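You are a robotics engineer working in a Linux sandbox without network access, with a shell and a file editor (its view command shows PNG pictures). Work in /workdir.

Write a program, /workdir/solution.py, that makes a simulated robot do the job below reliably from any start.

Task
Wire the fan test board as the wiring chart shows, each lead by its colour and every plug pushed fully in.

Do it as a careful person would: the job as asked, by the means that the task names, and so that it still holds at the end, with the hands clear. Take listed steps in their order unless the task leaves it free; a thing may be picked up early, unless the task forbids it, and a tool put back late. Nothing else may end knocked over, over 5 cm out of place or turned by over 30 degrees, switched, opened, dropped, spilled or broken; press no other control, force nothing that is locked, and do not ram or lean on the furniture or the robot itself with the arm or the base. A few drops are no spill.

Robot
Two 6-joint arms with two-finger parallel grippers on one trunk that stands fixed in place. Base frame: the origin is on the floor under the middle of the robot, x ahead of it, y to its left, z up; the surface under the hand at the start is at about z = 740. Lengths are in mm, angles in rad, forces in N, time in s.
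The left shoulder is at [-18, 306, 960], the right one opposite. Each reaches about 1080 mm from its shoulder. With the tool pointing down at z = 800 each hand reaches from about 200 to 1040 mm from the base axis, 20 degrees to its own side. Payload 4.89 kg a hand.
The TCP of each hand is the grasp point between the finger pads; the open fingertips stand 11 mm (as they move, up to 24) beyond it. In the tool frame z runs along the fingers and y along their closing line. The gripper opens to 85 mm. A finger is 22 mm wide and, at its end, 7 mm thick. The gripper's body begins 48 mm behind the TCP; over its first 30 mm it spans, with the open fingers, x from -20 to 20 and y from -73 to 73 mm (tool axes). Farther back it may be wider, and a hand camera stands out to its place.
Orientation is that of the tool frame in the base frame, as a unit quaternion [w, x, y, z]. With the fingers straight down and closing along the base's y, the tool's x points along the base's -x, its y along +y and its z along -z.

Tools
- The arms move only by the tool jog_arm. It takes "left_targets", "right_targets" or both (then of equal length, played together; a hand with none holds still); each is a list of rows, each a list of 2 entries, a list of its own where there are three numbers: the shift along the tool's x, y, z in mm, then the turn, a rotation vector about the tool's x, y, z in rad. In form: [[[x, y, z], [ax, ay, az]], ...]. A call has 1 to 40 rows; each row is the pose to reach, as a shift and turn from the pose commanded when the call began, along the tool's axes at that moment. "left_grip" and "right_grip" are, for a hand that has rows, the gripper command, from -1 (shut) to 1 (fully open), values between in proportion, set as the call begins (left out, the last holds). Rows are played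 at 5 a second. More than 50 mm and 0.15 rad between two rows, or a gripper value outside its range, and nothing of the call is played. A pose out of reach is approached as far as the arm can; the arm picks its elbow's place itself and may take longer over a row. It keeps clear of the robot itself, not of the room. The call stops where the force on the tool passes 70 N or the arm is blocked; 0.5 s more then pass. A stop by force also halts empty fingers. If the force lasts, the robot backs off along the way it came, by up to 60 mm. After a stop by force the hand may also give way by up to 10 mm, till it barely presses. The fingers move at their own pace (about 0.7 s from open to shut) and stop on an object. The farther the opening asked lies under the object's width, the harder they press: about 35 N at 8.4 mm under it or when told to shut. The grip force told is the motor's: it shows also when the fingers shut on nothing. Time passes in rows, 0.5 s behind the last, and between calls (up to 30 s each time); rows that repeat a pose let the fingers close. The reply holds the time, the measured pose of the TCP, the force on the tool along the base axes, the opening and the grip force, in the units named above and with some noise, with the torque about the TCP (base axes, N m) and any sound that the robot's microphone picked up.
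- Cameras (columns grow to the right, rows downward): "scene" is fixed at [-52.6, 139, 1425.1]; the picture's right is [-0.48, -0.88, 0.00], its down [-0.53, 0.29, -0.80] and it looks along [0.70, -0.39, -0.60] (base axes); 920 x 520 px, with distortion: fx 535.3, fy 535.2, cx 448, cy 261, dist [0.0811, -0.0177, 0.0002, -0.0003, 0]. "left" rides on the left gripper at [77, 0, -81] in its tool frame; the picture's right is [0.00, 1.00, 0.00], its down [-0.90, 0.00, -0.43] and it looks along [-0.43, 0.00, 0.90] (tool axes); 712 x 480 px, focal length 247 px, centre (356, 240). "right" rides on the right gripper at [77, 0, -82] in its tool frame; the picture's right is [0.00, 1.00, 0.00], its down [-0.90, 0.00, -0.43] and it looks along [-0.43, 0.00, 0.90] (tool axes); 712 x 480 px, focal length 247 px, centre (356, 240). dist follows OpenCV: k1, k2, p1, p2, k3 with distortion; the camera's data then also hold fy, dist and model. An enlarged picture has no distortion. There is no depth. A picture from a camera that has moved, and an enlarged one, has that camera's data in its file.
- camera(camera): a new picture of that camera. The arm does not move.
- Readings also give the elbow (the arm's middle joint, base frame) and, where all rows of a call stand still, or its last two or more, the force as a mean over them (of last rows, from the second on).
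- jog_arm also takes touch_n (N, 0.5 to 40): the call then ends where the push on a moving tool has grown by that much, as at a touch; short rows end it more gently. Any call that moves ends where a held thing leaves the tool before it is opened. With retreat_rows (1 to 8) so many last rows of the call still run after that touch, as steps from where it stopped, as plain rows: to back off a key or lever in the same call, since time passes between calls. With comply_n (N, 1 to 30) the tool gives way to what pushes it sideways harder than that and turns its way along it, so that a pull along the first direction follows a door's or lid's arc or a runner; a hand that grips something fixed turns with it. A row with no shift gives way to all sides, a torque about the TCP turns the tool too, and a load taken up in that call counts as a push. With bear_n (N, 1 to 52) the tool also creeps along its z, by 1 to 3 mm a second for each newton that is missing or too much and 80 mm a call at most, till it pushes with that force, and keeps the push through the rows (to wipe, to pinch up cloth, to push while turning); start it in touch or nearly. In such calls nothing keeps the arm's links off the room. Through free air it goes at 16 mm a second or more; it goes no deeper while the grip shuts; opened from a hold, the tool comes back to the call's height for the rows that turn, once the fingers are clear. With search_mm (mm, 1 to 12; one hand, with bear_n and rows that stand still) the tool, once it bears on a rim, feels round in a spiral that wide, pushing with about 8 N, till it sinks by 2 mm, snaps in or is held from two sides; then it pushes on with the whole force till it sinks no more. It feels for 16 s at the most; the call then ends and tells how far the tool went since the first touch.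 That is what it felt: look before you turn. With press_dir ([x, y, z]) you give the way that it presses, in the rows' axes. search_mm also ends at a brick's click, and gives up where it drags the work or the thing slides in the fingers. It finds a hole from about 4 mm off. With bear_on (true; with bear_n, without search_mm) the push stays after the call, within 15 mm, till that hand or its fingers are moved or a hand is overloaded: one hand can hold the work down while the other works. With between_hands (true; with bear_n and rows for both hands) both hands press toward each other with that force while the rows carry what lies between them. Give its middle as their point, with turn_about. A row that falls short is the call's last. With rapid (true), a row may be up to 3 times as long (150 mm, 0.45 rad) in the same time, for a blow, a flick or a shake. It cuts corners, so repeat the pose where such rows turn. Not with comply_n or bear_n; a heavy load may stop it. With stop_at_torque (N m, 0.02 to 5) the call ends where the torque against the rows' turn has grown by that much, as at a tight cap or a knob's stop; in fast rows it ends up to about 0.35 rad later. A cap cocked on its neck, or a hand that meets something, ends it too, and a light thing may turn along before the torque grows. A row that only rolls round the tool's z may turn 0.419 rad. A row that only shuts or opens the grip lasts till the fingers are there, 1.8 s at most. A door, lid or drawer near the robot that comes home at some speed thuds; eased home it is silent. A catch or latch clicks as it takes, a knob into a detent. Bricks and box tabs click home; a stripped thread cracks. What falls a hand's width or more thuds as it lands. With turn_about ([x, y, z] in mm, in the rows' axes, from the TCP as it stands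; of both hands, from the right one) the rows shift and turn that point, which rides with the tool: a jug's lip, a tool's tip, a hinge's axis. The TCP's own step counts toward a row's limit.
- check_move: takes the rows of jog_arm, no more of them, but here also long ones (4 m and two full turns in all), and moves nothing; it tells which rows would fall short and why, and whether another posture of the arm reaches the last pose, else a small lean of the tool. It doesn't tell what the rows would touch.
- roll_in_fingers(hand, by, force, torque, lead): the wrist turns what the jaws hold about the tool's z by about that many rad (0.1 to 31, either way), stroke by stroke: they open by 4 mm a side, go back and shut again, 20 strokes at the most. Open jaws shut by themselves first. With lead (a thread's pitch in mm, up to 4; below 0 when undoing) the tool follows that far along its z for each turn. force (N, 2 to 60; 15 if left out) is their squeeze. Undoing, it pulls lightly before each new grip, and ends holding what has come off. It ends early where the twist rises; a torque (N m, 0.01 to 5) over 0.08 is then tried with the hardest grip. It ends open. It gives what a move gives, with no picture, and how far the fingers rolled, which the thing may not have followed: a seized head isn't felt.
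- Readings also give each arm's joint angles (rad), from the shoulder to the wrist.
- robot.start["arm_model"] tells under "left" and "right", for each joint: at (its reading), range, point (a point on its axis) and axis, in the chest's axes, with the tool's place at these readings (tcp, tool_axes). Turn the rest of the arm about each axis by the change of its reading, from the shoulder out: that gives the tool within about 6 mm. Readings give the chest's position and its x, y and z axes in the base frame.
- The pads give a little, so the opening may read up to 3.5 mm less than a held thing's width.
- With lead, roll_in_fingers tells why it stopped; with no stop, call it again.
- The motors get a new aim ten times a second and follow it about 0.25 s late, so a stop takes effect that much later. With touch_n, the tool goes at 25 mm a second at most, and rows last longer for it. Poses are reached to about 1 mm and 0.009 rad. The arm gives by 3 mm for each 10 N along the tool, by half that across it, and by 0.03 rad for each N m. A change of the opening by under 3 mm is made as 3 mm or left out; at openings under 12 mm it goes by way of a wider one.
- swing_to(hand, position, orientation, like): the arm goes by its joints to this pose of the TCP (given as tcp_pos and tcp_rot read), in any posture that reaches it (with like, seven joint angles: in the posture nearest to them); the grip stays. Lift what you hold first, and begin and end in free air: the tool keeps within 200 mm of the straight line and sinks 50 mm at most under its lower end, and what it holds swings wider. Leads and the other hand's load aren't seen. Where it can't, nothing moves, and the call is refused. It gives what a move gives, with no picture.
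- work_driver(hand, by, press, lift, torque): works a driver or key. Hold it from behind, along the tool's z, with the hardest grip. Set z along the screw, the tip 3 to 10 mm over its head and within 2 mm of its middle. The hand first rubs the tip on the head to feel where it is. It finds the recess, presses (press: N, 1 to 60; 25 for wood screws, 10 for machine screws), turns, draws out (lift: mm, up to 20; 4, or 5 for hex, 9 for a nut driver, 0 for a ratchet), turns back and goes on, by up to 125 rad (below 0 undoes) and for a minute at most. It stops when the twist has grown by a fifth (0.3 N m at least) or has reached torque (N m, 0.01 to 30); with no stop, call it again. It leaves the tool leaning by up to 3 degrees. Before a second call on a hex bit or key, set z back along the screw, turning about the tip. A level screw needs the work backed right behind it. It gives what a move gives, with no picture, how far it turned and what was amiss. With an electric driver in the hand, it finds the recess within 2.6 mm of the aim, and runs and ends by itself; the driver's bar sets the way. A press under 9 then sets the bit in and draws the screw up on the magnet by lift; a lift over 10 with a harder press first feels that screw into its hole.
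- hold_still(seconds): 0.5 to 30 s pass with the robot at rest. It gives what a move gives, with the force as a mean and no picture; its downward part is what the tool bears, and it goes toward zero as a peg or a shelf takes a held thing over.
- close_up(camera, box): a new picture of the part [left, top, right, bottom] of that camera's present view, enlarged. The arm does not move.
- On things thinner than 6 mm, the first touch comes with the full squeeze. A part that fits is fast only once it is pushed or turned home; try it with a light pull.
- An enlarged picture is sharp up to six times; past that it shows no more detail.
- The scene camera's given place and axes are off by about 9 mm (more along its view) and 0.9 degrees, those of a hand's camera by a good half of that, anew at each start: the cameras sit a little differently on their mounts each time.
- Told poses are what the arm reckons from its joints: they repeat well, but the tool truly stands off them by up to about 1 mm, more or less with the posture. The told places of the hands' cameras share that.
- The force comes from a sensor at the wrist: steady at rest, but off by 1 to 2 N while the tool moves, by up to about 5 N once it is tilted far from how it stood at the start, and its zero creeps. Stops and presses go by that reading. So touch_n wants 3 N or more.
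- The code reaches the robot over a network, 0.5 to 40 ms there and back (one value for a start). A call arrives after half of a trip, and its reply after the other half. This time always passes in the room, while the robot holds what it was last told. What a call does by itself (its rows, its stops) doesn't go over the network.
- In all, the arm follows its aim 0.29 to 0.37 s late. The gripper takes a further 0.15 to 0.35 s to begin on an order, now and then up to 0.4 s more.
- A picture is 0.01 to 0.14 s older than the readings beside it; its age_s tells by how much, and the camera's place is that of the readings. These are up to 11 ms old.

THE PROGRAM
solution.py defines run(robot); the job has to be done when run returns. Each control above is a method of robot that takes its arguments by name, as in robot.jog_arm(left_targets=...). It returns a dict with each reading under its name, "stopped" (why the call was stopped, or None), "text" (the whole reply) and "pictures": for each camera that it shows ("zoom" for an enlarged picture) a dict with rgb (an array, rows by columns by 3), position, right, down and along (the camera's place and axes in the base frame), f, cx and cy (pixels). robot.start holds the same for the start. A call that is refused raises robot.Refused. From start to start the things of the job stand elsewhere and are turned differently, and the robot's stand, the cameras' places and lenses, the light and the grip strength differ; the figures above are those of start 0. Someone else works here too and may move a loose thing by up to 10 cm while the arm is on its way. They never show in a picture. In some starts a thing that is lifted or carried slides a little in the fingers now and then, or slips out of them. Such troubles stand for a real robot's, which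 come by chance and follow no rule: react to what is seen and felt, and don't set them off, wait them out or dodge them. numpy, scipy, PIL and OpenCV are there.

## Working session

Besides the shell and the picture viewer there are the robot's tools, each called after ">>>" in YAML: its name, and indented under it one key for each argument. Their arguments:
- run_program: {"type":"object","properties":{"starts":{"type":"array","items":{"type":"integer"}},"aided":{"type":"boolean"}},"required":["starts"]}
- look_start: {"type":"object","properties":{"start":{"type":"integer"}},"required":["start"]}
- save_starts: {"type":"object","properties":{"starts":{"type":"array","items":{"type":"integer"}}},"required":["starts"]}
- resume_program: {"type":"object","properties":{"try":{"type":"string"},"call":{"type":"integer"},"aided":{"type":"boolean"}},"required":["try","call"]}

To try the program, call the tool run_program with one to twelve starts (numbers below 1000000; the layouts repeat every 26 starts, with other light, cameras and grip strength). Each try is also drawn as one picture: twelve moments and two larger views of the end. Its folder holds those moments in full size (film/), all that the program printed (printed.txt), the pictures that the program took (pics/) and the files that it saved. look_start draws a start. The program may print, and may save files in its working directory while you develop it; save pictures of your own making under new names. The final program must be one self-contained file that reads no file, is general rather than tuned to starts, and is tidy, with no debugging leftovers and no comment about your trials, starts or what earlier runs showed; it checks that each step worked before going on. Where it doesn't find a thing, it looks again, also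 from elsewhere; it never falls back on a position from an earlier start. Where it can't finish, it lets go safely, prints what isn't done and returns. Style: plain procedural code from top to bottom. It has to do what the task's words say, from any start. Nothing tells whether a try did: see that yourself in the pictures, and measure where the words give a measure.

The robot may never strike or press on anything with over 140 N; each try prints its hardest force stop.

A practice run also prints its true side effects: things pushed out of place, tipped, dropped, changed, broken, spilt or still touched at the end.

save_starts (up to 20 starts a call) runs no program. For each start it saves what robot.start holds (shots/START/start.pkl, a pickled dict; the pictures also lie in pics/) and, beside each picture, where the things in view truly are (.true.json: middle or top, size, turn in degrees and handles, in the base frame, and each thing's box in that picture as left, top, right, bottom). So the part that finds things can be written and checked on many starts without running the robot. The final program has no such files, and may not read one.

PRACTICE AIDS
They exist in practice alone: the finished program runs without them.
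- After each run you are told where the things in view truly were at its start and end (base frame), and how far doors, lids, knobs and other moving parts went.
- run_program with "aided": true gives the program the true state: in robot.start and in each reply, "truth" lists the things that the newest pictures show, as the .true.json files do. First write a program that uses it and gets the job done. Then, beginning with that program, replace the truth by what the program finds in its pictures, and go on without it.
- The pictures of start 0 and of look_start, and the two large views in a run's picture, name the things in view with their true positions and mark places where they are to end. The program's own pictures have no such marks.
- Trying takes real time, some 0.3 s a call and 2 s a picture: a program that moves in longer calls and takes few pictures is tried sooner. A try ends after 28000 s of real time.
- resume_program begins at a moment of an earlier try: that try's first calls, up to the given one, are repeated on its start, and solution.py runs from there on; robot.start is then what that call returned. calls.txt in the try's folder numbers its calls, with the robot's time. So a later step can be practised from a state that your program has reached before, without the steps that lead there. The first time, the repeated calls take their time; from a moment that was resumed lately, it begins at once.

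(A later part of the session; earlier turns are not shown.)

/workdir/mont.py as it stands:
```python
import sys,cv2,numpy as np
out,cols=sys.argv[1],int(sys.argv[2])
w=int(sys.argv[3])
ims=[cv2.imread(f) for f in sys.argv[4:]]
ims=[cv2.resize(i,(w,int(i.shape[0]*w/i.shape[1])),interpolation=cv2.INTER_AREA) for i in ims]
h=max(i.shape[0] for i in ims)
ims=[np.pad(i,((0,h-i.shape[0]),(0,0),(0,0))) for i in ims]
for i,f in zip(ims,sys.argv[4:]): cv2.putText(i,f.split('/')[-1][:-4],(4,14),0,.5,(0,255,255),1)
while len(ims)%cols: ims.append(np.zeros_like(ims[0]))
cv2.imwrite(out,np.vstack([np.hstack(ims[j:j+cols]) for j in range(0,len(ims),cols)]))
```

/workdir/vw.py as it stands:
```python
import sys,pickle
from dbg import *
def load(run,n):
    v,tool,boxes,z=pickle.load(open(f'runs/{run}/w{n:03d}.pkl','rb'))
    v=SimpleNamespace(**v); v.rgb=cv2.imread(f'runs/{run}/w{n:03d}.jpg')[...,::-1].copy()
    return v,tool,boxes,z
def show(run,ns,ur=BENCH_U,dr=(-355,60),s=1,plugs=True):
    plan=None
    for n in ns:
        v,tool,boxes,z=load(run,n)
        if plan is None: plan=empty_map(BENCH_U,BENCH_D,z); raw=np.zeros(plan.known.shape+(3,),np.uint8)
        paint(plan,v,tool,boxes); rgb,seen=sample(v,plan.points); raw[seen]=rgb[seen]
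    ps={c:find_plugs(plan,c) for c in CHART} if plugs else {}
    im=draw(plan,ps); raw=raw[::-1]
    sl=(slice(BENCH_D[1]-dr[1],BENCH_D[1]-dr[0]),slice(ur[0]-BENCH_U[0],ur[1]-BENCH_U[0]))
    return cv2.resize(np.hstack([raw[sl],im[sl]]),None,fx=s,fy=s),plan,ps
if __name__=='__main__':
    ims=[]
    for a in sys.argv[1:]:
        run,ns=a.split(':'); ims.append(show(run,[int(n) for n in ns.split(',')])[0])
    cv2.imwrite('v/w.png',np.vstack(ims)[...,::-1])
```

```bash
cd /workdir && python lg.py 017_start16
```

```text
 24.4 ARM right True [984.0, -325.6, 740.1] [9.0, 5.9, 12.4]
 26.6 SEAT brown n2 c13 w2 | (135 -155 h-29 s0.98) SWITCH IN tilt 0.22 cost 0.45 | ok h 1 7.8/10 8.6/17 9.8/24 R12.2 4.3/9 4.9/15 9.3/14
 77.9 SEAT brown n1 c40 w5 | (222 -133 h-37 s0.96) SUPPLY L slide 0 wd 25 cost 0.00 | ok h 2 7.5/3 9.0/9 12.5/10 14.4/17
 117.6 SEAT yellow n2 c61 w8 | (246 -113 h29 s0.95) SWITCH 2 roll 0.30 cost 0.32 | ok h 3 8.2/4 9.9/9 13.9/10
 161.8 SEAT yellow n1 c81 w11 | (268 -74 h-53 s0.96) MOTOR MED cost 0.00 | ok h 4 8.6/10 10.5/16 14.6/16
 198.1 SEAT blue n2 c101 w14 | (427 -142 h-17 s0.98) SUPPLY N cost 0.00 | ok h 5 7.5/5 8.9/11 10.0/20 11.2/25 R12.2 6.5/10 6.5/18 10.8/19
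 250.2 SEAT blue n1 c129 w17 | (469 -152 h-62 s0.97) MOTOR COM cost 0.00 | ok h 6 6.8/5 8.2/11 9.7/16 13.9/16
 293.2 SEAT red n2 c150 w20 | (-2 -77 h18 s0.96) SWITCH 3 tilt 0.22 roll 0.15 lean 0.25 cost 1.18 | ok h 7 8.6/6 10.1/12 14.2/10
 334.5 SEAT red n1 c171 w23
 334.5 LAY red [(42 -37 h39 s0.80)] c171 w23 | lay l115 share 0.50 to [20.0, -170.0] h59 cost 3.11 | landed []
 383.6 SEAT red n1 c187 w26
 383.6 LAY red [(61 -89 h-179 s0.66)] c187 w26 | lay l185 share 0.15 to [420.0, -90.0] h-90 cost 5.35 | landed [(74 -106 h40 s0.90)]
 436.7 SEAT red n1 c208 w30
 436.7 LAY red [(74 -106 h40 s0.90)] c208 w30 | lay l115 share 1.00 to [60.0, -130.0] h29 cost 2.72 | landed [(89 -116 h15 s0.66)]
 499.1 SEAT red n1 c227 w33
 499.1 LAY red [(89 -116 h15 s0.66)] c227 w33 | lay l95 share 1.00 to [60.0, -130.0] h29 cost 2.51 | landed [(71 -123 h24 s0.92)]
 551.8 SEAT red n1 c246 w36
 557.2 unconfirmed 0 False
 557.2 LAY red [(71 -123 h24 s0.83)] c246 w36 | lay l95 share 1.00 to [60.0, -190.0] h59 cost 2.54 | landed [(85 -141 h6 s0.77)]
 607.3 SEAT red n1 c268 w40
 607.3 LAY red [(85 -141 h6 s0.77)] c268 w40 | lay l45 share 1.00 to [100.0, -230.0] h29 cost 2.41
 634.6 mv STOP touch_n: 9.0 at [101.5, -201.2, 129.6] to [135.3, -289.5, 31.8] F [-0.8, 4.8, -2.1] op 3.8 TOUCH | landed [(64 -146 h10 s0.82)]
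 651.9 SEAT red n1 c286 w43 | (69 -156 h15 s0.77) MOTOR HIGH cost 0.55
 680.3 mv STOP touch_n: 9.0 at [197.1, -100.9, 109.4] to [282.0, -47.1, 73.5] F [-5.6, 2.4, -1.6] op 12.2 TOUCH
 694.0 FAILED MOTOR HIGH
 697.2 SEAT red n1 c304 w46 | (67 -140 h11 s0.94) MOTOR HIGH cost 0.62
 740.4 mv ok opening: 0 at [282.5, -30.8, 75.8] to F [0.1, -0.2, 0.8] op 0.0 | push False h 8 6.8/11 7.4/19 7.8/30 R0.0 10.6/0 delta [0.7, 10.6, 0.7] F [-0.0, -1.0, 0.0]
 747.1 FAILED MOTOR HIGH
 749.3 LAY red [(237 -44 h37 s0.72)] c331 w49 | lay l115 share 1.00 to [40.0, -170.0] h59 cost 2.84 | landed [(34 -200 h114 s0.89)]
 813.5 SEAT purple n2 c348 w52 | (558 14 h4 s0.95) MOTOR AUX tilt 0.50 slide 0 wd 25 cost 0.84 | ok h 9 7.8/7 9.3/15 10.5/21 14.7/21
 857.6 SEAT purple n1 c371 w55 | (603 18 h-22 s0.96) CAPACITOR A tilt 0.50 lean 0.25 cost 0.96 | ok h 10 10.0/8 13.1/12 15.3/18
 901.0 SEAT white n2 c392 w58
 901.0 LAY white [(-113 -138 h10 s0.98), (-66 -130 h9 s0.97)] c392 w58 | lay l205 share 0.00 to [-28.0, -186.0] h73 cost 7.56
 930.7 mv ok opening: 0 at [-26.8, -319.0, 24.9] to F [-0.6, 1.9, 2.5] op 1.9 | landed [(6 -169 h71 s0.94), (-24 -172 h66 s0.83)]
 953.5 SEAT white n2 c408 w61
 953.5 LAY white [(6 -169 h71 s0.94), (-24 -172 h66 s0.83)] c408 w61 | lay l65 share 1.00 to [0.0, -90.0] h59 cost 2.08 | landed [(13 -75 h31 s0.97), (-12 -153 h89 s0.96)]
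1025.5 SEAT white n2 c428 w64 | (13 -74 h32 s0.97) MOTOR LOW tilt 0.50 cost 0.36 | ok h 11 8.4/6 9.2/15 9.7/25 R12.2 7.2/7 10.6/9 12.7/14
1086.7 SEAT white n1 c458 w67
1086.7 LAY white [(64 -170 h99 s0.79)] c458 w67 | lay l185 share 0.50 to [320.0, -190.0] h119 cost 8.86
1100.0 mv STOP touch_n: 3.5 at [237.9, -163.7, 28.1] to [238.7, -164.4, 23.8] F [0.8, 1.2, 1.5] op 22.7 TOUCH
1108.8 mv STOP touch_n: 9.0 at [242.2, -161.3, 145.8] to [498.7, -86.2, 31.8] F [3.9, 3.0, -1.9] op 2.9 TOUCH | landed [(71 -148 h99 s0.90)]
1121.3 SEAT white n1 c474 w70
1121.3 LAY white [(71 -148 h99 s0.90)] c474 w70 | lay l205 share 0.15 to [0.0, -110.0] h90 cost 5.02
1140.4 mv STOP touch_n: 3.5 at [241.0, -163.8, 28.9] to [242.0, -164.7, 23.8] F [-0.3, 1.4, 2.7] op 17.9 TOUCH | landed [(75 -147 h95 s0.90)]
1153.5 SEAT white n1 c489 w73
1153.5 LAY white [(75 -147 h95 s0.90)] c489 w73 | lay l205 share 0.15 to [0.0, -110.0] h90 cost 5.03
1166.8 mv STOP touch_n: 3.5 at [241.9, -164.9, 29.5] to [242.9, -165.7, 23.8] F [-0.3, 1.5, 2.5] op 17.9 TOUCH | landed [(91 -144 h86 s0.83)]
1173.5 SEAT white n1 c504 w76
1173.5 LAY white [(91 -144 h86 s0.83)] c504 w76 | lay l115 share 1.00 to [340.0, -230.0] h90 cost 2.31 | landed [(333 -250 h99 s0.97)]
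1221.9 SEAT white n1 c521 w79 | (333 -249 h99 s0.94) SWITCH 1 tilt 0.22 roll 0.15 cost 0.97 | ok h 12 7.4/3 9.1/7 12.2/8
1288.1 ROW w 87 [None, None]
1288.1 SEAT green n0 c543 w82
1288.1 LAY green [] c543 w82 | lay l192 share 0.00 to [330.0, -197.0] h52 cost 3.79 | landed [(346 -185 h27 s0.84), (371 -199 h42 s0.83)]
1321.0 SEAT green n2 c573 w90 | (371 -199 h42 s0.90) CAPACITOR B slide 38 wd 63 cost 0.98 | ok h 13 5.2/4 7.1/10 11.2/10
1367.8 SEAT green n1 c596 w93 | (351 -195 h77 s0.96) MOTOR MAIN cost 0.00 | ok h 14 8.9/3 10.9/9 14.8/11 16.2/18
1413.0 ROW w 97 [1.0, 1.0, 0.0, 0.1, -0.3, -0.3, 0.2, None, 0.5, 0.5, -1.1, -0.6, -0.4, -0.6]
1415.7 SEAT red n1 c626 w99 | (105 -160 h88 s0.85) MOTOR HIGH tilt 0.22 flip op 18 cost 1.17
1444.8 mv STOP touch_n: 9.0 at [175.6, -111.1, 109.9] to [282.0, -39.0, 73.9] F [-3.4, 2.5, -0.2] op 12.2 TOUCH
1456.2 FAILED MOTOR HIGH
1468.8 SEAT red n1 c643 w102
1468.8 LAY red [(102 -163 h90 s0.80)] c643 w102 | lay l65 share 1.00 to [80.0, -230.0] h59 cost 3.68
1480.8 mv STOP touch_n: 3.5 at [171.4, -208.0, 31.9] to [170.8, -209.9, 25.2] F [0.3, 0.2, 3.2] op 22.7 TOUCH | landed []
1494.8 SEAT red n1 c658 w105
1494.8 LAY red [(105 -162 h56 s0.74)] c658 w105 | lay l55 share 1.00 to [80.0, -190.0] h29 cost 2.10 | landed [(102 -168 h31 s0.68)]
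1529.2 SEAT red n1 c681 w110
1529.2 LAY red [(102 -168 h31 s0.68)] c681 w110 | lay l65 share 1.00 to [100.0, -230.0] h29 cost 2.78
1543.3 mv STOP touch_n: 3.5 at [119.0, -243.4, 28.8] to [118.9, -243.4, 25.2] F [0.5, 1.4, 2.8] op 22.7 TOUCH
1546.1 mv ok opening: 0 at [119.5, -243.2, 29.7] to F [0.1, 1.8, 1.5] op 0.0 | landed [(100 -166 h-164 s0.75)]
1567.1 SEAT red n1 c698 w113
1567.1 LAY red [(100 -166 h-164 s0.75)] c698 w113 | lay l140 share 0.50 to [320.0, -130.0] h-59 cost 5.40
1588.5 mv STOP touch_n: 3.5 at [151.4, -247.1, 28.9] to [151.9, -248.3, 25.2] F [1.1, 0.0, 2.2] op 22.7 TOUCH | landed []
1633.9 ROW w 120 [None]
1633.9 SEAT red n0 c716 w116
1633.9 LAY red [] c716 w116
1640.3 ROW w 123 [1.5, 0.7, 0.3, -0.1, -0.2, -0.7, -0.3, None, 0.2, 0.2, -1.0, -0.7, -0.1, -0.6]
1644.1 END cpu 236
```

View /workdir/runs/017_start16/film.png

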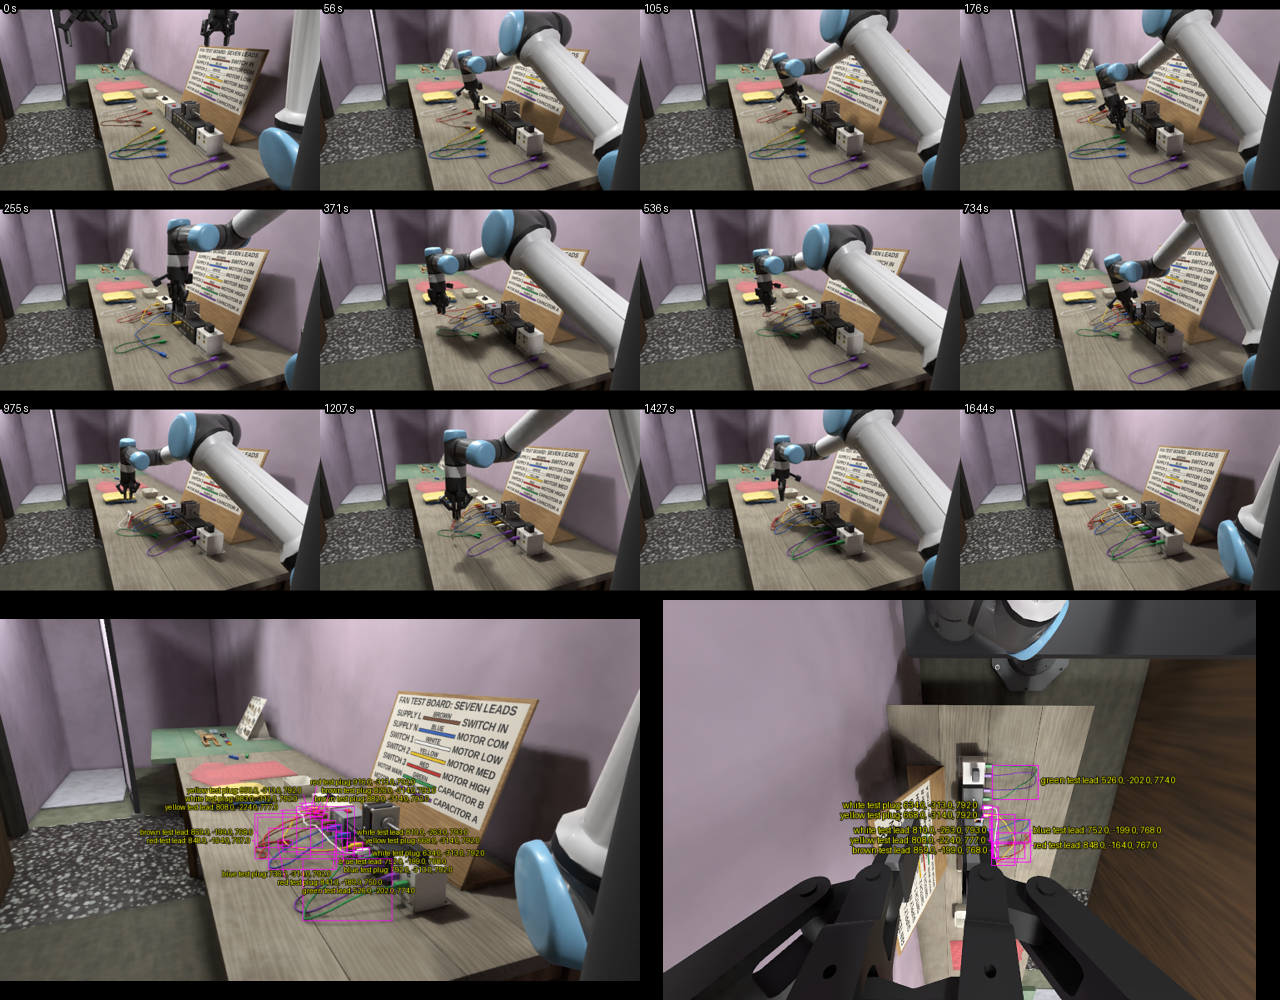

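```bash
cd /workdir && cat raw.py && python raw.py 3 1.3 -130 330 -330 20 017_start16:19,20 017_start16:22,23 017_start16:25,26 017_start16:29,30 017_start16:35,36 017_start16:42,43
```

```text
from vw import *
# raw.py cols scale u0 u1 d0 d1 RUN:n,m ...
cols=int(sys.argv[1]); s=float(sys.argv[2]); u0,u1,d0,d1=map(int,sys.argv[3:7]); ims=[]
for a in sys.argv[7:]:
    run,ns=a.split(':'); plan=empty_map((u0,u1),(d0,d1),6); raw=np.zeros(plan.known.shape+(3,),np.uint8)
    for n in ns.split(','):
        v,tool,boxes,z=load(run,int(n)); rgb,seen=sample(v,plan.points); raw[seen]=rgb[seen]
    raw=cv2.resize(np.ascontiguousarray(raw[::-1]),None,fx=s,fy=s,interpolation=cv2.INTER_AREA)
    cv2.putText(raw,a[4:],(4,14),0,.45,(255,0,255),1); ims.append(np.pad(raw,((1,1),(1,1),(0,0))))
while len(ims)%cols: ims.append(ims[0]*0)
cv2.imwrite('v/w.png',np.vstack([np.hstack(ims[i:i+cols]) for i in range(0,len(ims),cols)])[...,::-1])
```

View /workdir/v/w.png

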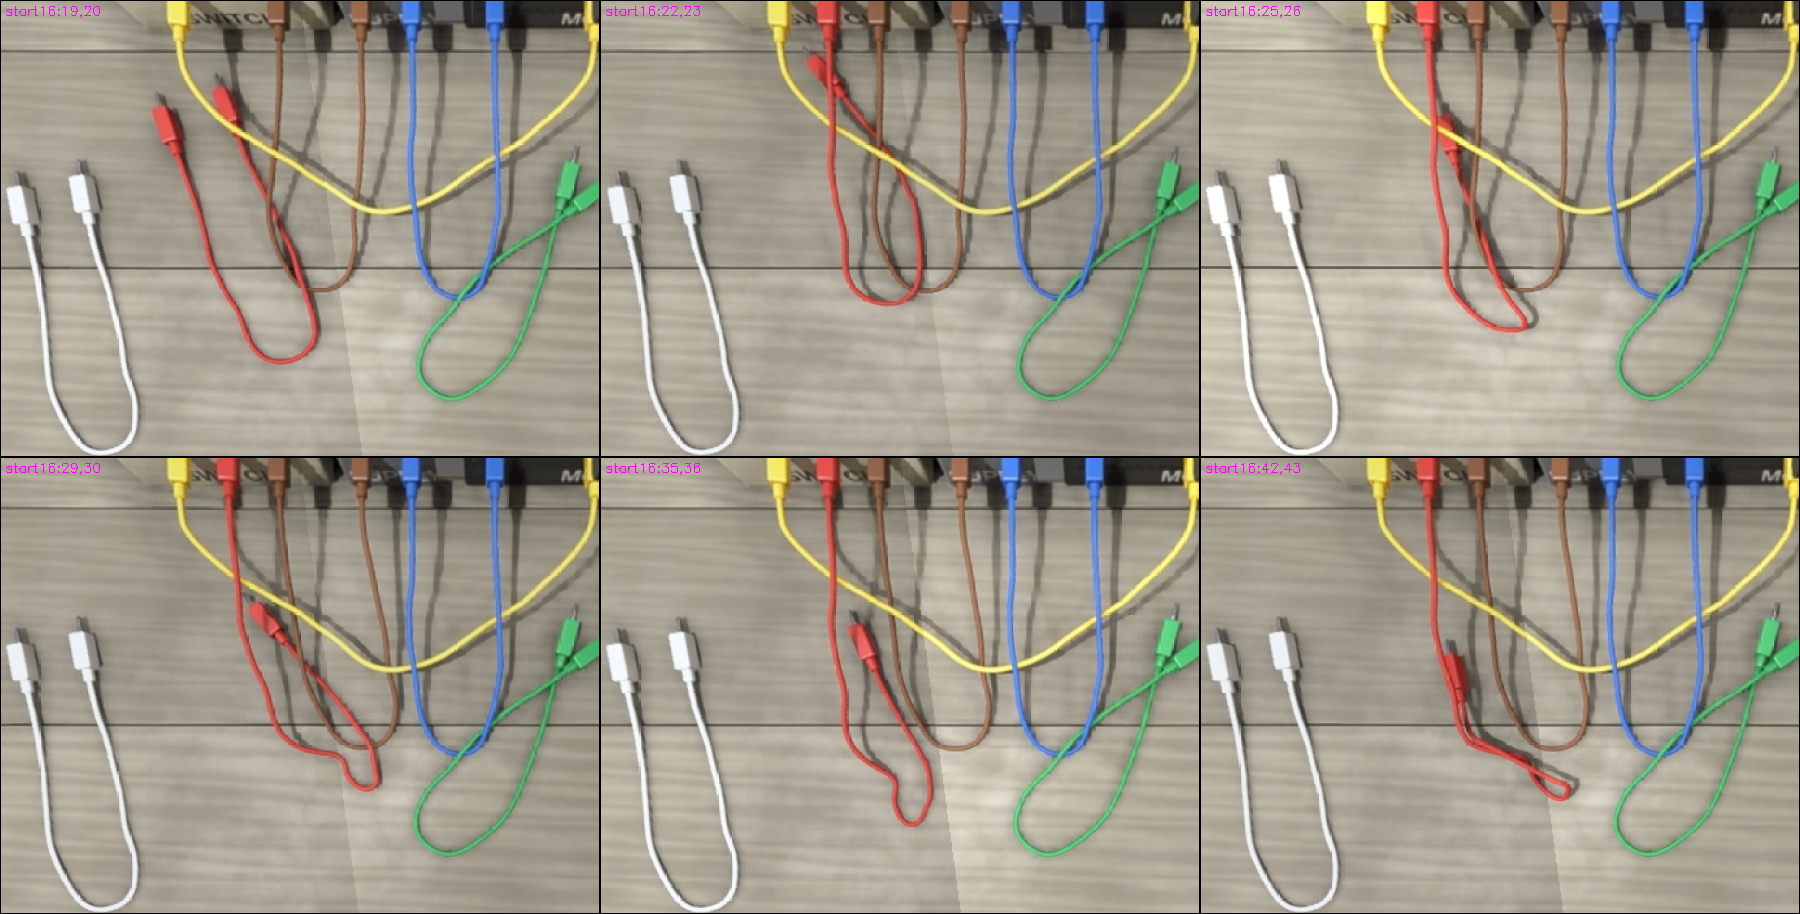

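```bash
cd /workdir && for s in 9 15; do echo == $s; python lg.py 017_start$s | cut -c1-200; done
```

```text
== 9
 24.4 ARM right True [882.6, -376.1, 741.6] [1.7, 0.4, -0.2]
 26.5 SEAT green n2 c13 w2 | (331 -48 h0 s0.99) CAPACITOR B roll -0.30 cost 0.31 | ok h 1 7.9/6 9.7/15 12.9/15 14.9/25
 66.5 SEAT green n1 c34 w5 | (284 -53 h20 s0.97) MOTOR MAIN cost 0.00 | ok h 2 8.0/5 9.5/11 12.9/13 14.9/20
 103.2 SEAT red n2 c55 w8 | (102 -131 h15 s0.94) MOTOR HIGH op 18 cost 0.58 | ok h 3 6.8/5 8.2/12 9.6/21 10.3/30 R12.0 6.9/10 7.2/23 7.3/32 R12.0 6.6/11 6.8/20 10.9/24
 162.4 SEAT red n1 c90 w11 | (66 -136 h59 s0.98) SWITCH 3 cost 0.00 | ok h 4 4.6/5 6.1/11 6.9/19 8.0/27 R12.0 7.1/10 7.3/18 10.0/22 11.8/27
 210.0 SEAT brown n2 c119 w14 | (146 -100 h-29 s0.98) SWITCH IN cost 0.00 | ok h 5 8.1/5 9.5/12 11.0/18 15.3/17
 246.1 SEAT brown n1 c140 w17 | (190 -123 h-39 s0.96) SUPPLY L cost 0.03 | ok h 6 8.5/4 10.5/10 14.9/10
 279.8 SEAT yellow n2 c160 w20 | (244 -135 h10 s0.84) SWITCH 2 slide 14 wd 39 cost 0.74 | ok h 7 4.0/5 6.3/10 7.7/16 11.6/15
 324.6 SEAT yellow n1 c183 w23
 324.6 LAY yellow [(386 -115 h-62 s0.81)] c183 w23 | lay l15 share 1.00 to [260.0, -210.0] h-59 cost 1.45 | landed [(264 -213 h-73 s0.94)]
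 369.6 SEAT yellow n1 c199 w26 | (264 -213 h-73 s0.96) MOTOR MED flip cost 0.31 | ok h 8 7.5/4 9.4/9 13.9/10
 417.1 SEAT blue n2 c220 w29 | (436 -52 h-18 s0.95) SUPPLY N cost 0.00
 456.0 mv STOP bear_n: 12 at [190.7, -29.6, 74.9] to F [0.4, -1.6, -0.1] op 12.0 the right: [2.4, -7.9, 0.2] | SANK | ok h 9 2.0/20 10.5/13 10.8/19 11.7/27 R12.0 6.4/11 6.6/18 8.5/26 10.5/29 15.5/28
 475.6 SEAT blue n1 c253 w32 | (489 -27 h-51 s0.96) MOTOR COM lean 0.25 cost 0.63
 519.6 mv ok opening: 0 at [248.8, -33.8, 76.8] to F [0.4, 0.5, -0.2] op 0.0 | push False h 10 12.0/6 16.7/4 20.0/6 20.2/15 20.4/27 R0.0 10.6/0 delta [-0.0, 10.5, -0.4] F [1.0, -0.0, 0.0]
 525.8 FAILED MOTOR COM
 527.8 SEAT blue n1 c282 w35 | (249 -26 h9 s0.92) MOTOR COM roll -0.30 lean 0.25 cost 0.97
 565.9 mv STOP bear_n: 12 at [237.9, -32.1, 81.4] to F [2.1, -2.4, 0.9] op 12.0 the right: [3.3, -3.8, 6.8] | SANK
 575.3 mv ok opening: 0 at [237.0, -32.9, 83.7] to F [0.4, -0.7, 0.1] op 0.0 | push False h 11 3.5/20 8.0/12 8.3/21 10.7/27 R0.0 10.8/0 delta [-3.8, 10.7, 10.2] F [0.0, -1.0, 0.0]
 581.7 FAILED MOTOR COM
 583.7 LAY blue [(251 -27 h6 s0.92)] c312 w38 | lay l15 share 1.00 to [320.0, -170.0] h0 cost 0.85 | landed [(342 -119 h-42 s0.93)]
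 616.0 SEAT blue n1 c327 w41 | (342 -121 h-40 s0.95) MOTOR COM flip cost 0.31 | ok h 12 8.6/6 10.2/12 11.5/22 12.4/30 R12.0 6.6/9 6.7/21 8.6/29 14.6/22
 673.1 SEAT white n2 c357 w44 | (-27 -45 h24 s0.96) MOTOR LOW tilt 0.50 cost 0.15 | ok h 13 6.8/5 8.4/13 9.9/20 14.2/19
 725.2 SEAT white n1 c380 w47
 725.2 LAY white [(52 -95 h67 s0.94)] c380 w47 | lay l180 share 0.50 to [160.0, -230.0] h119 cost 6.21
 745.2 mv STOP touch_n: 9.0 at [253.6, -182.8, 120.8] to [336.3, -127.2, 31.8] F [3.5, 5.7, -2.7] op 2.4 TOUCH | landed [(354 -42 h-27 s0.65)]
 757.3 SEAT white n1 c396 w50
 764.4 SEAT white n1 c404 w53
 771.6 LAY white [(357 -35 h-24 s0.65)] c411 w56 | lay l205 share 0.50 to [220.0, -250.0] h119 cost 6.02 | landed [(223 -175 h80 s0.76)]
 813.0 SEAT white n1 c427 w59
 813.0 LAY white [(223 -175 h80 s0.76)] c427 w59 | lay l65 share 1.00 to [200.0, -230.0] h90 cost 1.30 | landed [(202 -218 h84 s0.96)]
 850.4 SEAT white n1 c444 w62 | (201 -218 h84 s0.97) SWITCH 1 cost 0.17 | ok h 14 7.1/5 8.6/11 12.0/11
 894.9 SEAT purple n2 c466 w65 | (539 -134 h-23 s0.96) MOTOR AUX cost 0.00 | ok h 15 10.1/5 13.0/9 15.8/12
 934.4 SEAT purple n1 c486 w68 | (583 -145 h-62 s0.95) CAPACITOR A cost 0.28 | ok h 16 7.5/3 9.4/11 12.9/12 14.9/19
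 981.0 ROW w 72 [1.1, -0.8, -0.4, -0.8, -1.3, -0.3, -0.0, -0.3, 1.1, 0.1, -2.5, -0.8, -0.5, -1.2]
 984.8 END cpu 119
== 15
 23.9 ARM right True [932.2, -276.1, 741.4] [4.3, 3.7, 0.0]
 26.1 SEAT brown n2 c13 w2 | (124 -166 h24 s0.90) SWITCH IN cost 0.52 | ok h 1 7.5/5 8.1/13 8.9/21 9.8/29 R12.0 7.5/8 7.8/17 7.8/25 9.2/33 R12.0 6.1/7 6.3/17 6.5/24 6.8/35 7.2/41 15.7/33
 90.6 SEAT brown n1 c52 w5 | (207 -105 h-45 s0.96) SUPPLY L cost 0.15
 124.7 mv STOP bear_n: 12 at [156.8, -27.5, 74.3] to F [-1.0, -1.4, -1.3] op 12.0 the right: [1.8, -9.5, 0.8] | SANK | ok h 2 1.6/19 11.6/10 11.9/19 11.9/30 R12.0 6.8/8 7.9/14 12.1/15
 143.0 SEAT yellow n2 c82 w8 | (240 -105 h-35 s0.98) SWITCH 2 roll 0.15 cost 0.15 | ok h 3 11.9/7 15.2/9 17.1/13
 186.9 SEAT yellow n1 c102 w11 | (276 -130 h-62 s0.97) MOTOR MED cost 0.00 | ok h 4 10.9/5 12.8/10 16.2/10
 222.8 SEAT blue n2 c122 w14 | (452 -135 h-9 s0.96) SUPPLY N cost 0.00 | ok h 5 7.6/5 9.2/11 10.6/17 14.9/16
 268.0 SEAT blue n1 c144 w17 | (468 -137 h-73 s0.96) MOTOR COM flip cost 0.31
 309.1 mv STOP bear_n: 12 at [246.3, -28.2, 75.2] to F [-0.7, -1.4, -0.9] op 12.0 the right: [2.6, -8.2, 0.7] | SANK | ok h 6 2.1/20 10.8/11 11.1/19 11.7/30 R12.0 7.0/10 7.8/16 9.2/23 13.3/25
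 335.1 SEAT red n2 c175 w20 | (46 -136 h28 s0.96) MOTOR HIGH cost 0.00 | ok h 7 6.9/4 9.2/9 11.8/12 14.3/17
 381.1 SEAT red n1 c197 w23 | (19 -157 h67 s0.95) SWITCH 3 roll 0.15 cost 0.15 | ok h 8 4.0/4 5.8/8 7.5/17 7.9/23 12.0/26
 421.9 SEAT white n2 c219 w26 | (-25 -90 h-9 s0.96) MOTOR LOW lean 0.43 cost 1.20
 443.4 mv ok opening: 0 at [-15.4, -103.5, 31.9] to F [0.7, 0.3, 2.9] op 0.0
 447.1 FAILED MOTOR LOW
 450.8 SEAT white n2 c233 w29 | (-33 -89 h-5 s0.96) MOTOR LOW tilt 0.22 lean 0.25 cost 1.26
 506.6 mv STOP bear_n: 12 at [348.2, -27.0, 79.6] to F [-1.0, -2.2, -1.3] op 12.0 the right: [2.2, -6.6, 4.7] | SANK
 515.3 mv ok opening: 0 at [349.0, -27.5, 79.7] to F [-0.5, -0.3, -0.5] op 0.0 | push False h 9 0.3/21 7.3/13 7.5/23 8.4/30 R0.0 10.4/0 delta [-2.0, 10.4, 6.7] F [-1.0, -0.0, -1.0]
 522.2 FAILED MOTOR LOW
 524.3 LAY white [(46 -109 h67 s0.96), (358 -21 h-6 s0.70)] c265 w32 | lay l225 share 0.00 to [286.0, -154.0] h82 cost 5.91 | landed [(443 -44 h38 s0.96), (297 -200 h99 s0.93)]
 564.6 SEAT white n2 c280 w35 | (296 -200 h99 s0.90) SWITCH 1 tilt 0.22 roll 0.15 cost 0.41 | ok h 10 4.7/5 7.2/10 7.9/16 8.7/24 R12.0 5.8/7 6.2/16 6.4/24 7.5/30 7.6/39 R12.0 6.8/8 7.0/16 7.2/25 10.2/
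 638.3 SEAT white n1 c320 w38 | (349 -131 h-88 s0.81) MOTOR LOW flip cost 1.30
 661.2 mv STOP touch_n: 9.0 at [371.3, -78.6, 108.2] to [350.0, -45.4, 72.3] F [-6.3, 1.8, -2.3] op 12.0 TOUCH
 671.5 FAILED MOTOR LOW
 678.5 SEAT white n1 c336 w41
 678.5 LAY white [(345 -127 h-50 s0.79)] c336 w41 | lay l35 share 1.00 to [180.0, -230.0] h-90 cost 1.79 | landed [(176 -212 h-39 s0.95)]
 730.5 SEAT white n1 c353 w44 | (177 -212 h-39 s0.95) MOTOR LOW tilt 0.22 roll 0.30 cost 0.43
 767.9 mv STOP bear_n: 12 at [355.6, -24.4, 72.5] to F [-1.4, -0.2, -0.8] op 12.4 the right: [1.8, -8.7, -0.6] | SANK | ok h 11 2.2/21 11.3/12 11.7/23 11.8/34 R12.0 7.3/8 10.9/10 12.6/19
 786.4 SEAT purple n2 c385 w47 | (600 -61 h-23 s0.97) MOTOR AUX cost 0.00 | ok h 12 9.4/4 11.9/8 16.1/9
 828.4 SEAT purple n1 c405 w50 | (639 -77 h-47 s0.96) CAPACITOR A cost 0.00 | ok h 13 8.6/4 10.8/12 13.5/15 15.8/21
 880.2 ROW w 57 [None, None]
 880.2 SEAT green n1 c426 w53
 880.2 LAY green [(324 -113 h9 s0.70)] c426 w53 | lay l75 share 0.00 to [331.0, -143.0] h10 cost 1.49 | landed [(314 -130 h0 s0.91), (332 -146 h10 s0.87)]
 901.5 SEAT green n2 c453 w60
 901.5 LAY green [(314 -130 h0 s0.91), (332 -146 h10 s0.87)] c453 w60 | lay l35 share 1.00 to [360.0, -90.0] h0 cost 1.30 | landed [(369 -77 h-14 s0.92), (286 -103 h37 s0.75)]
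 935.9 SEAT green n2 c469 w63 | (368 -77 h-14 s0.96) CAPACITOR B cost 0.00 | ok h 14 6.5/6 7.9/13 8.4/27 R12.0 7.1/11 8.5/17 12.9/18
 982.4 SEAT green n1 c497 w66 | (302 -93 h54 s0.82) MOTOR MAIN slide 0 wd 25 cost 0.00
1012.2 mv STOP bear_n: 12 at [381.9, -38.0, 76.9] to F [-1.7, -2.4, -1.3] op 12.0 the right: [0.8, -7.8, 0.4] | SANK | ok h 15 -7.5/22 1.9/12 2.2/22 5.8/18 10.0/23
1027.4 ROW w 70 [0.6, -0.9, -0.3, -0.7, -1.0, -1.2, -0.7, -0.3, 0.6, -0.3, -0.2, -0.1, 0.2, -0.4]
1031.2 END cpu 130
```

```bash
cd /workdir && for s in 3 4 11 12 13; do echo == $s; python lg.py 017_start$s | grep -E "lean|slide|LAY|STOP|FAILED|ROW|ARM|EMPTY|unconf|opening" | cut -c1-190; done; python mont.py v/m.png 4 400 runs/017_start9/h009.jpg runs/017_start9/h010.jpg runs/017_start9/h011.jpg runs/017_start15/h009.jpg runs/017_start16/h007.jpg runs/017_start16/h010.jpg runs/017_start15/h015.jpg runs/017_start16/h008.jpg
```

```text
== 3
 24.8 ARM right True [885.1, -374.9, 741.7] [-2.0, 1.0, 1.2]
 489.3 LAY green [(335 -17 h-56 s0.65)] c236 w35 | lay l95 share 1.00 to [360.0, -90.0] h0 cost 1.63
 499.2 mv STOP touch_n: 3.5 at [299.3, -117.1, 27.6] to [299.2, -116.5, 23.8] F [1.3, 0.1, 2.0] op 17.9 TOUCH
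 502.0 mv ok opening: 0 at [299.4, -117.1, 28.0] to F [0.9, 0.2, 0.2] op 0.8 | landed [(326 -88 h24 s0.93)]
 561.5 SEAT white n2 c278 w42 | (-39 -77 h-19 s0.98) MOTOR LOW lean 0.25 cost 0.62 | ok h 13 7.1/10 10.7/11 12.6/17
 614.5 LAY white [(45 -94 h60 s0.97)] c300 w45 | lay l15 share 1.00 to [40.0, -170.0] h59 cost 11.81
 628.6 mv ok opening: 0 at [78.4, -111.3, 24.5] to F [1.5, -0.5, 0.1] op 7.2 | landed [(48 -95 h63 s0.97)]
 677.1 ROW w 52 [-0.3, 0.1, -0.2, -0.8, -1.1, -0.2, -0.3, -0.2, 0.3, -0.7, -1.2, 0.0, 0.0, -0.3]
== 4
 24.4 ARM right True [883.8, -374.2, 741.0] [-0.6, 2.6, -7.9]
 221.2 SEAT red n1 c114 w17 | (49 -51 h40 s0.97) SWITCH 3 lean 0.25 cost 0.62 | ok h 6 8.9/7 10.5/13 14.8/14
 256.9 SEAT yellow n2 c135 w20 | (247 -126 h0 s0.85) SWITCH 2 slide 26 wd 51 cost 0.86 | ok h 7 10.9/7 13.0/12
 300.2 SEAT yellow n1 c156 w23 | (390 -144 h-90 s0.87) MOTOR MED flip slide 38 wd 63 cost 1.33
 318.4 mv ok opening: 0 at [377.8, -143.3, 27.2] to F [-1.3, 2.3, 1.0] op 7.2
 321.2 FAILED MOTOR MED
 328.1 SEAT yellow n1 c170 w26 | (395 -143 h-94 s0.91) MOTOR MED tilt 0.22 flip slide 38 wd 63 cost 1.42
 344.6 mv ok opening: 0 at [385.0, -140.5, 27.5] to F [-2.9, 5.9, 3.2] op 6.8
 348.2 FAILED MOTOR MED
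 353.7 LAY yellow [(316 -44 h-44 s0.96)] c185 w29 | lay l155 share 0.50 to [200.0, -230.0] h-90 cost 3.75
 376.6 mv STOP touch_n: 9.0 at [186.5, -170.3, 131.8] to [20.6, -229.5, 31.8] F [0.8, 4.8, -2.8] op 3.1 TOUCH | landed [(327 -60 h-54 s0.95)]
 389.3 SEAT yellow n1 c202 w32 | (327 -61 h-55 s0.97) MOTOR MED lean 0.25 cost 0.62 | ok h 8 9.1/4 10.8/12 14.6/11
 509.7 SEAT white n2 c265 w41 | (-62 -156 h-15 s0.96) MOTOR LOW tilt 0.22 lean 0.25 cost 1.00 | ok h 11 6.9/3 9.6/9 13.4/7
 703.9 ROW w 54 [0.0, -0.4, -0.0, -0.2, -0.3, -0.3, -0.8, 0.4, 1.5, -0.2, -2.3, -0.6, -0.5, -1.3]
== 11
 25.0 ARM right True [984.3, -374.9, 741.5] [-9.1, -2.4, -8.7]
 66.1 LAY brown [(84 -80 h31 s0.87)] c33 w5 | lay l15 share 1.00 to [140.0, -130.0] h29 cost 0.59 | landed [(104 -118 h54 s0.94)]
 100.6 SEAT brown n1 c49 w8 | (103 -118 h53 s0.87) SWITCH IN slide 0 wd 25 cost 0.45 | ok h 2 8.0/7 9.1/14 10.4/21 14.8/22
 185.5 SEAT red n1 c91 w14 | (-19 -111 h29 s0.95) SWITCH 3 roll 0.15 lean 0.25 cost 1.00 | ok h 4 7.9/9 9.0/14 10.8/21 14.6/22
 391.9 SEAT white n2 c196 w29 | (57 -163 h-14 s0.96) MOTOR LOW tilt 0.22 lean 0.25 cost 0.78 | ok h 9 8.8/5 10.8/9 14.5/12
 440.8 SEAT white n1 c218 w32 | (51 -174 h74 s0.91) SWITCH 1 tilt 0.22 roll 0.15 slide 26 wd 51 cost 1.64 | ok h 10 8.6/7 9.6/15 10.6/20 15.5/18
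 633.8 ROW w 48 [0.5, 0.7, 0.9, 0.4, 0.3, -0.2, -0.5, -0.1, 0.6, 1.8, -1.6, -1.3, -0.0, -1.7]
== 12
 24.2 ARM right True [883.6, -423.5, 741.1] [-3.7, -0.7, 13.0]
 62.9 SEAT brown n1 c32 w5 | (212 -105 h-40 s0.93) SUPPLY L slide 0 wd 25 cost 0.19 | ok h 2 8.5/4 10.8/10 14.7/11
 268.0 SEAT red n2 c133 w20 | (55 -93 h-15 s0.86) MOTOR HIGH tilt 0.50 op 18 slide 0 wd 25 cost 0.61 | ok h 7 7.7/5 9.0/14 10.2/23 16.0/17
 350.3 SEAT purple n2 c175 w26 | (595 -62 h25 s0.89) MOTOR AUX lean 0.25 slide 38 wd 63 cost 2.82 | ok h 9 7.7/6 9.2/12 10.3/23 12.3/28 R12.0 6.6/12 7.2/22 11.2/24 16.5/18
 520.4 SEAT white n2 c267 w38 | (-56 4 h-13 s0.96) MOTOR LOW lean 0.25 cost 0.78 | ok h 13 8.0/4 10.5/9 12.1/16 16.3/18
 574.1 LAY white [(37 -79 h54 s0.83)] c290 w41 | lay l195 share 0.50 to [180.0, -250.0] h119 cost 7.28
 585.1 mv STOP touch_n: 3.5 at [231.7, -177.4, 28.5] to [231.7, -177.7, 23.8] F [-0.5, 1.8, 1.9] op 23.1 TOUCH | landed [(39 -82 h55 s0.88)]
 591.9 LAY white [(39 -82 h55 s0.88)] c303 w44 | lay l185 share 0.50 to [180.0, -250.0] h119 cost 9.06 | landed [(166 -193 h104 s0.65)]
 632.1 LAY white [(166 -193 h104 s0.65)] c319 w47 | lay l85 share 1.00 to [180.0, -230.0] h90 cost 2.13 | landed [(181 -220 h85 s0.97)]
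 717.0 ROW w 54 [-0.3, -0.4, -0.8, -0.9, -0.1, -0.3, -0.3, -0.1, 0.6, 0.5, -1.2, -0.3, -0.1, -0.6]
== 13
 23.9 ARM right True [933.9, -277.5, 740.7] [3.2, -2.6, 2.6]
 323.1 mv STOP touch_n: 9.0 at [41.9, -130.5, 95.6] to [71.2, -46.8, 73.2] F [-0.8, 0.9, 0.1] op 0.0 the held thing left the tool
 326.1 FAILED SWITCH 3
 534.1 LAY white [(-118 -29 h37 s0.97), (-80 -0 h37 s0.97)] c270 w41 | lay l125 share 0.00 to [-19.0, -73.0] h44 cost 2.36 | landed [(-9 -72 h45 s0.99), (-50 -92 h44 s0.98)]
 676.3 ROW w 51 [0.6, 0.5, 0.9, 0.0, -0.1, -0.8, -0.2, 0.3, 1.1, -0.3, -1.6, -1.0, 0.2, -1.5]
```

View /workdir/v/m.png

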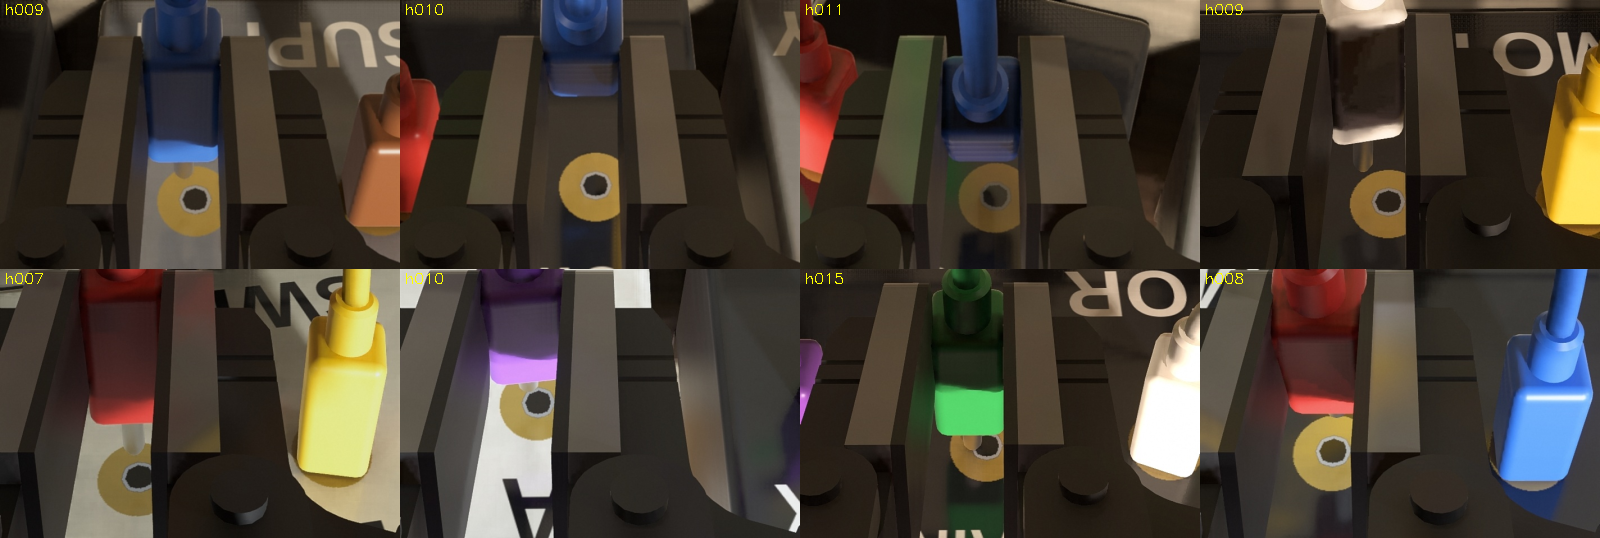

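```bash
cd /workdir && python raw.py 3 1.1 -60 480 -300 20 017_start4:19,20 017_start4:22,23 017_start4:28,29 017_start3:34,35 017_start3:44,45 017_start15:37,38 && python lg.py 017_start13 290 380 | cut -c1-200; python lg.py 017_start4 500 600 | cut -c1-200;  python lg.py 017_start3 600 680 | cut -c1-200
```

```text
 299.9 push True h 7 9.0/10 10.6/16 14.1/16 delta [-0.2, 14.2, 0.9] F [-2.0, -16.0, 1.0]
 305.2 SEAT red n1 c154 w23 | (34 -123 h42 s0.95) SWITCH 3 roll 0.15 op 18 cost 0.35
 323.1 mv STOP touch_n: 9.0 at [41.9, -130.5, 95.6] to [71.2, -46.8, 73.2] F [-0.8, 0.9, 0.1] op 0.0 the held thing left the tool
 326.1 FAILED SWITCH 3
 329.6 SEAT red n1 c168 w26 | (43 -132 h49 s0.96) SWITCH 3 roll 0.15 flip cost 0.46 | ok h 8 7.6/7 8.9/14 13.7/13
 504.9 push True h 10 8.0/5 9.8/10 12.7/14 15.0/20 delta [-0.5, 14.9, -0.3] F [-2.0, -20.0, -1.0]
 509.7 SEAT white n2 c265 w41 | (-62 -156 h-15 s0.96) MOTOR LOW tilt 0.22 lean 0.25 cost 1.00 | ok h 11 6.9/3 9.6/9 13.4/7
 562.5 SEAT white n1 c287 w44 | (81 -161 h78 s0.96) SWITCH 1 cost 0.01
 609.3 push True h 13 7.1/10 10.7/11 12.6/17 delta [0.5, 12.7, 0.9] F [1.0, -17.0, 3.0]
 614.5 SEAT white n1 c300 w45
 614.5 LAY white [(45 -94 h60 s0.97)] c300 w45 | lay l15 share 1.00 to [40.0, -170.0] h59 cost 11.81
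 628.6 mv ok opening: 0 at [78.4, -111.3, 24.5] to F [1.5, -0.5, 0.1] op 7.2 | landed [(48 -95 h63 s0.97)]
 635.5 SEAT white n1 c313 w48 | (48 -96 h63 s0.97) SWITCH 1 op 18 cost 1.17 | ok h 14 9.6/6 11.3/11 12.5/17 15.9/18
 677.1 ROW w 52 [-0.3, 0.1, -0.2, -0.8, -1.1, -0.2, -0.3, -0.2, 0.3, -0.7, -1.2, 0.0, 0.0, -0.3]
```

View /workdir/v/w.png

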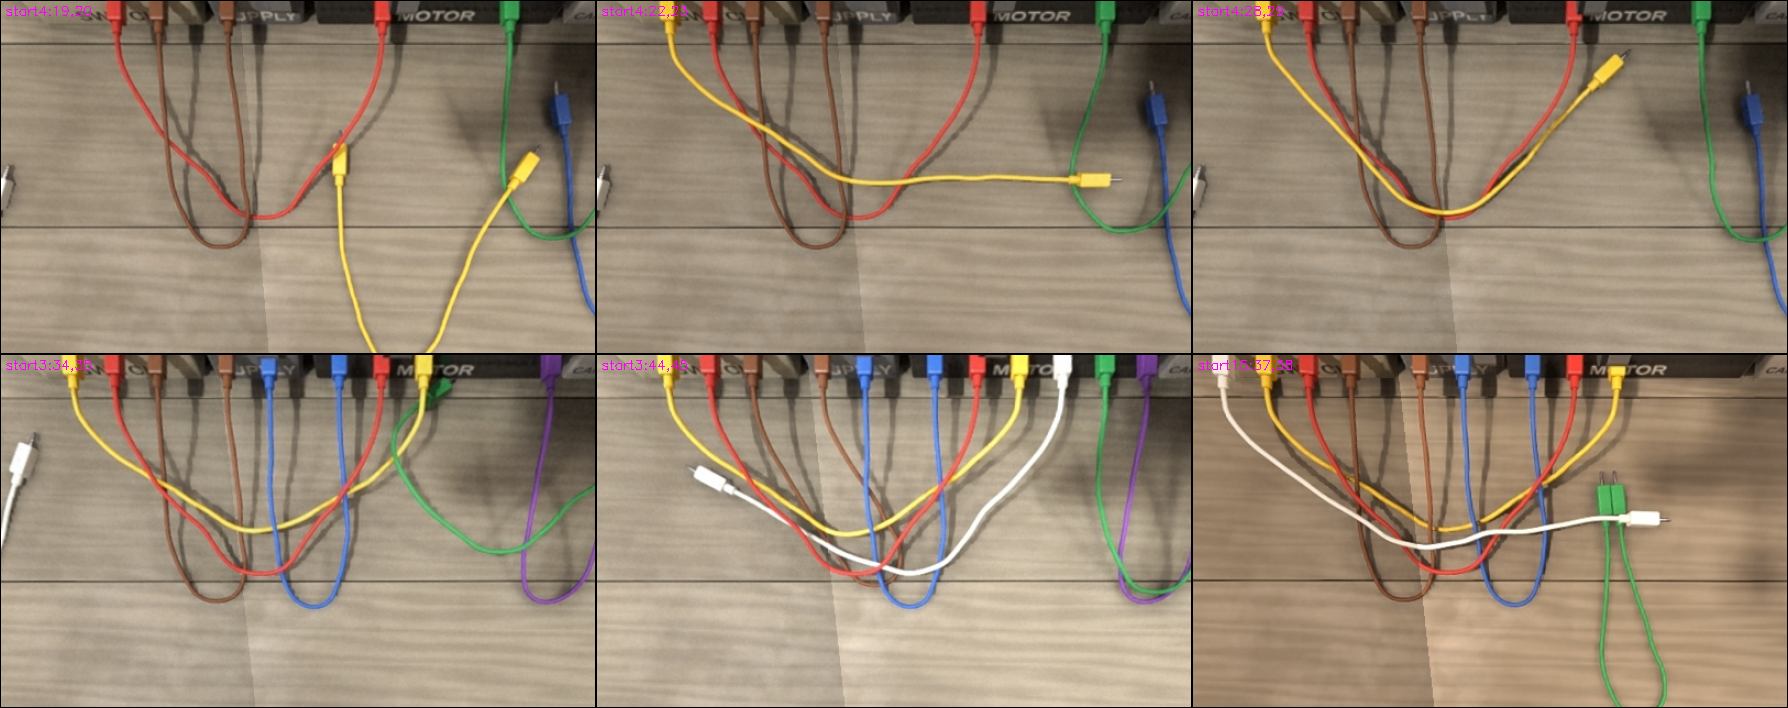

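```bash
cd /workdir && python - <<'E'
import re
for s in (3,4,9,11,12,13,15,16):
    out=[]
    for l in open(f'runs/017_start{s}/log.txt'):
        m=re.search(r'push True.*delta \[(\S+), (\S+), (\S+)\] F \[(\S+), (\S+), (\S+)\]',l)
        if m: out.append('%+.1f/%+d'%(float(m[1]),float(m[4])))
    print(s,' '.join(out))
E
grep -h "bear_n" runs/017_start15/log.txt | head -2 | cut -c1-420
```

```text
3 +1.5/+4 +1.0/+7 +1.4/+2 +1.3/+4 +0.7/+1 -0.1/+2 +1.2/+4 +1.5/+6 +0.5/+4 +0.7/+5 +0.3/+3 +0.9/+3 +0.5/+1 +1.0/+4
4 -0.0/+1 +0.1/+2 -0.6/-2 +0.4/-1 +0.5/+1 +0.1/+0 -0.0/+0 -0.2/-2 +0.7/+1 -0.5/-2 -0.9/-1 -0.4/+2 -0.6/+0 +0.5/+1
9 -0.8/-4 -0.7/-1 -0.9/+1 -0.3/+1 -0.7/-4 -0.3/-1 -2.0/-4 -0.8/-5 -1.5/-2 -0.5/-3 -1.1/-5 -0.7/-2 -0.0/-2 -0.7/-4
11 -0.6/-1 +0.1/+0 -0.0/+1 -0.3/-2 -0.1/-4 -1.0/-4 -0.4/-3 +0.6/+2 -0.9/-3 +0.3/-1 +0.2/+0 -0.3/-2 -0.3/-2 +0.7/-2
12 -0.4/+0 +0.6/+4 -0.1/+2 -0.6/-1 -0.2/+0 +0.2/-1 -0.3/-1 -0.2/-2 +0.1/-1 -1.1/-3 -0.5/-4 -0.9/-3 -0.1/-2 -0.1/-1
13 -0.1/-1 -0.2/-3 +0.2/+0 -0.2/+0 +0.4/-1 +0.1/+1 -0.2/-2 -0.3/-1 +0.1/-2 -0.1/+1 +0.6/+3 +0.4/+1 +1.0/+2 +0.3/-3
15 -1.4/-5 -1.8/+0 -0.9/-7 -1.0/-6 -1.7/-6 -2.2/-1 -1.6/-7 -1.4/-8 +0.4/-4 -1.1/+1 -1.6/-6 -1.0/-6 -1.7/+1 -1.9/-1
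16 +0.1/-2 +2.1/+4 +0.5/+1 +0.8/+3 +0.1/+1 +1.4/+2 +0.1/-1 +0.3/+1 +0.1/+1 +0.5/+0 +0.5/+0 +0.2/+3 +0.9/+6
 124.7    mv STOP {'bear_n': 12} at [156.8, -27.5, 74.3] to  F [-1.0, -1.4, -1.3] op 12.0 the right tool went since the first touch: [1.8, -9.5, 0.8] | stopped in row 10 (right hand): it sank and bears again, or is held from two sides; the commanded pose is now the measured one
 309.1    mv STOP {'bear_n': 12} at [246.3, -28.2, 75.2] to  F [-0.7, -1.4, -0.9] op 12.0 the right tool went since the first touch: [2.6, -8.2, 0.7] | stopped in row 10 (right hand): it sank and bears again, or is held from two sides; the commanded pose is now the measured one
```

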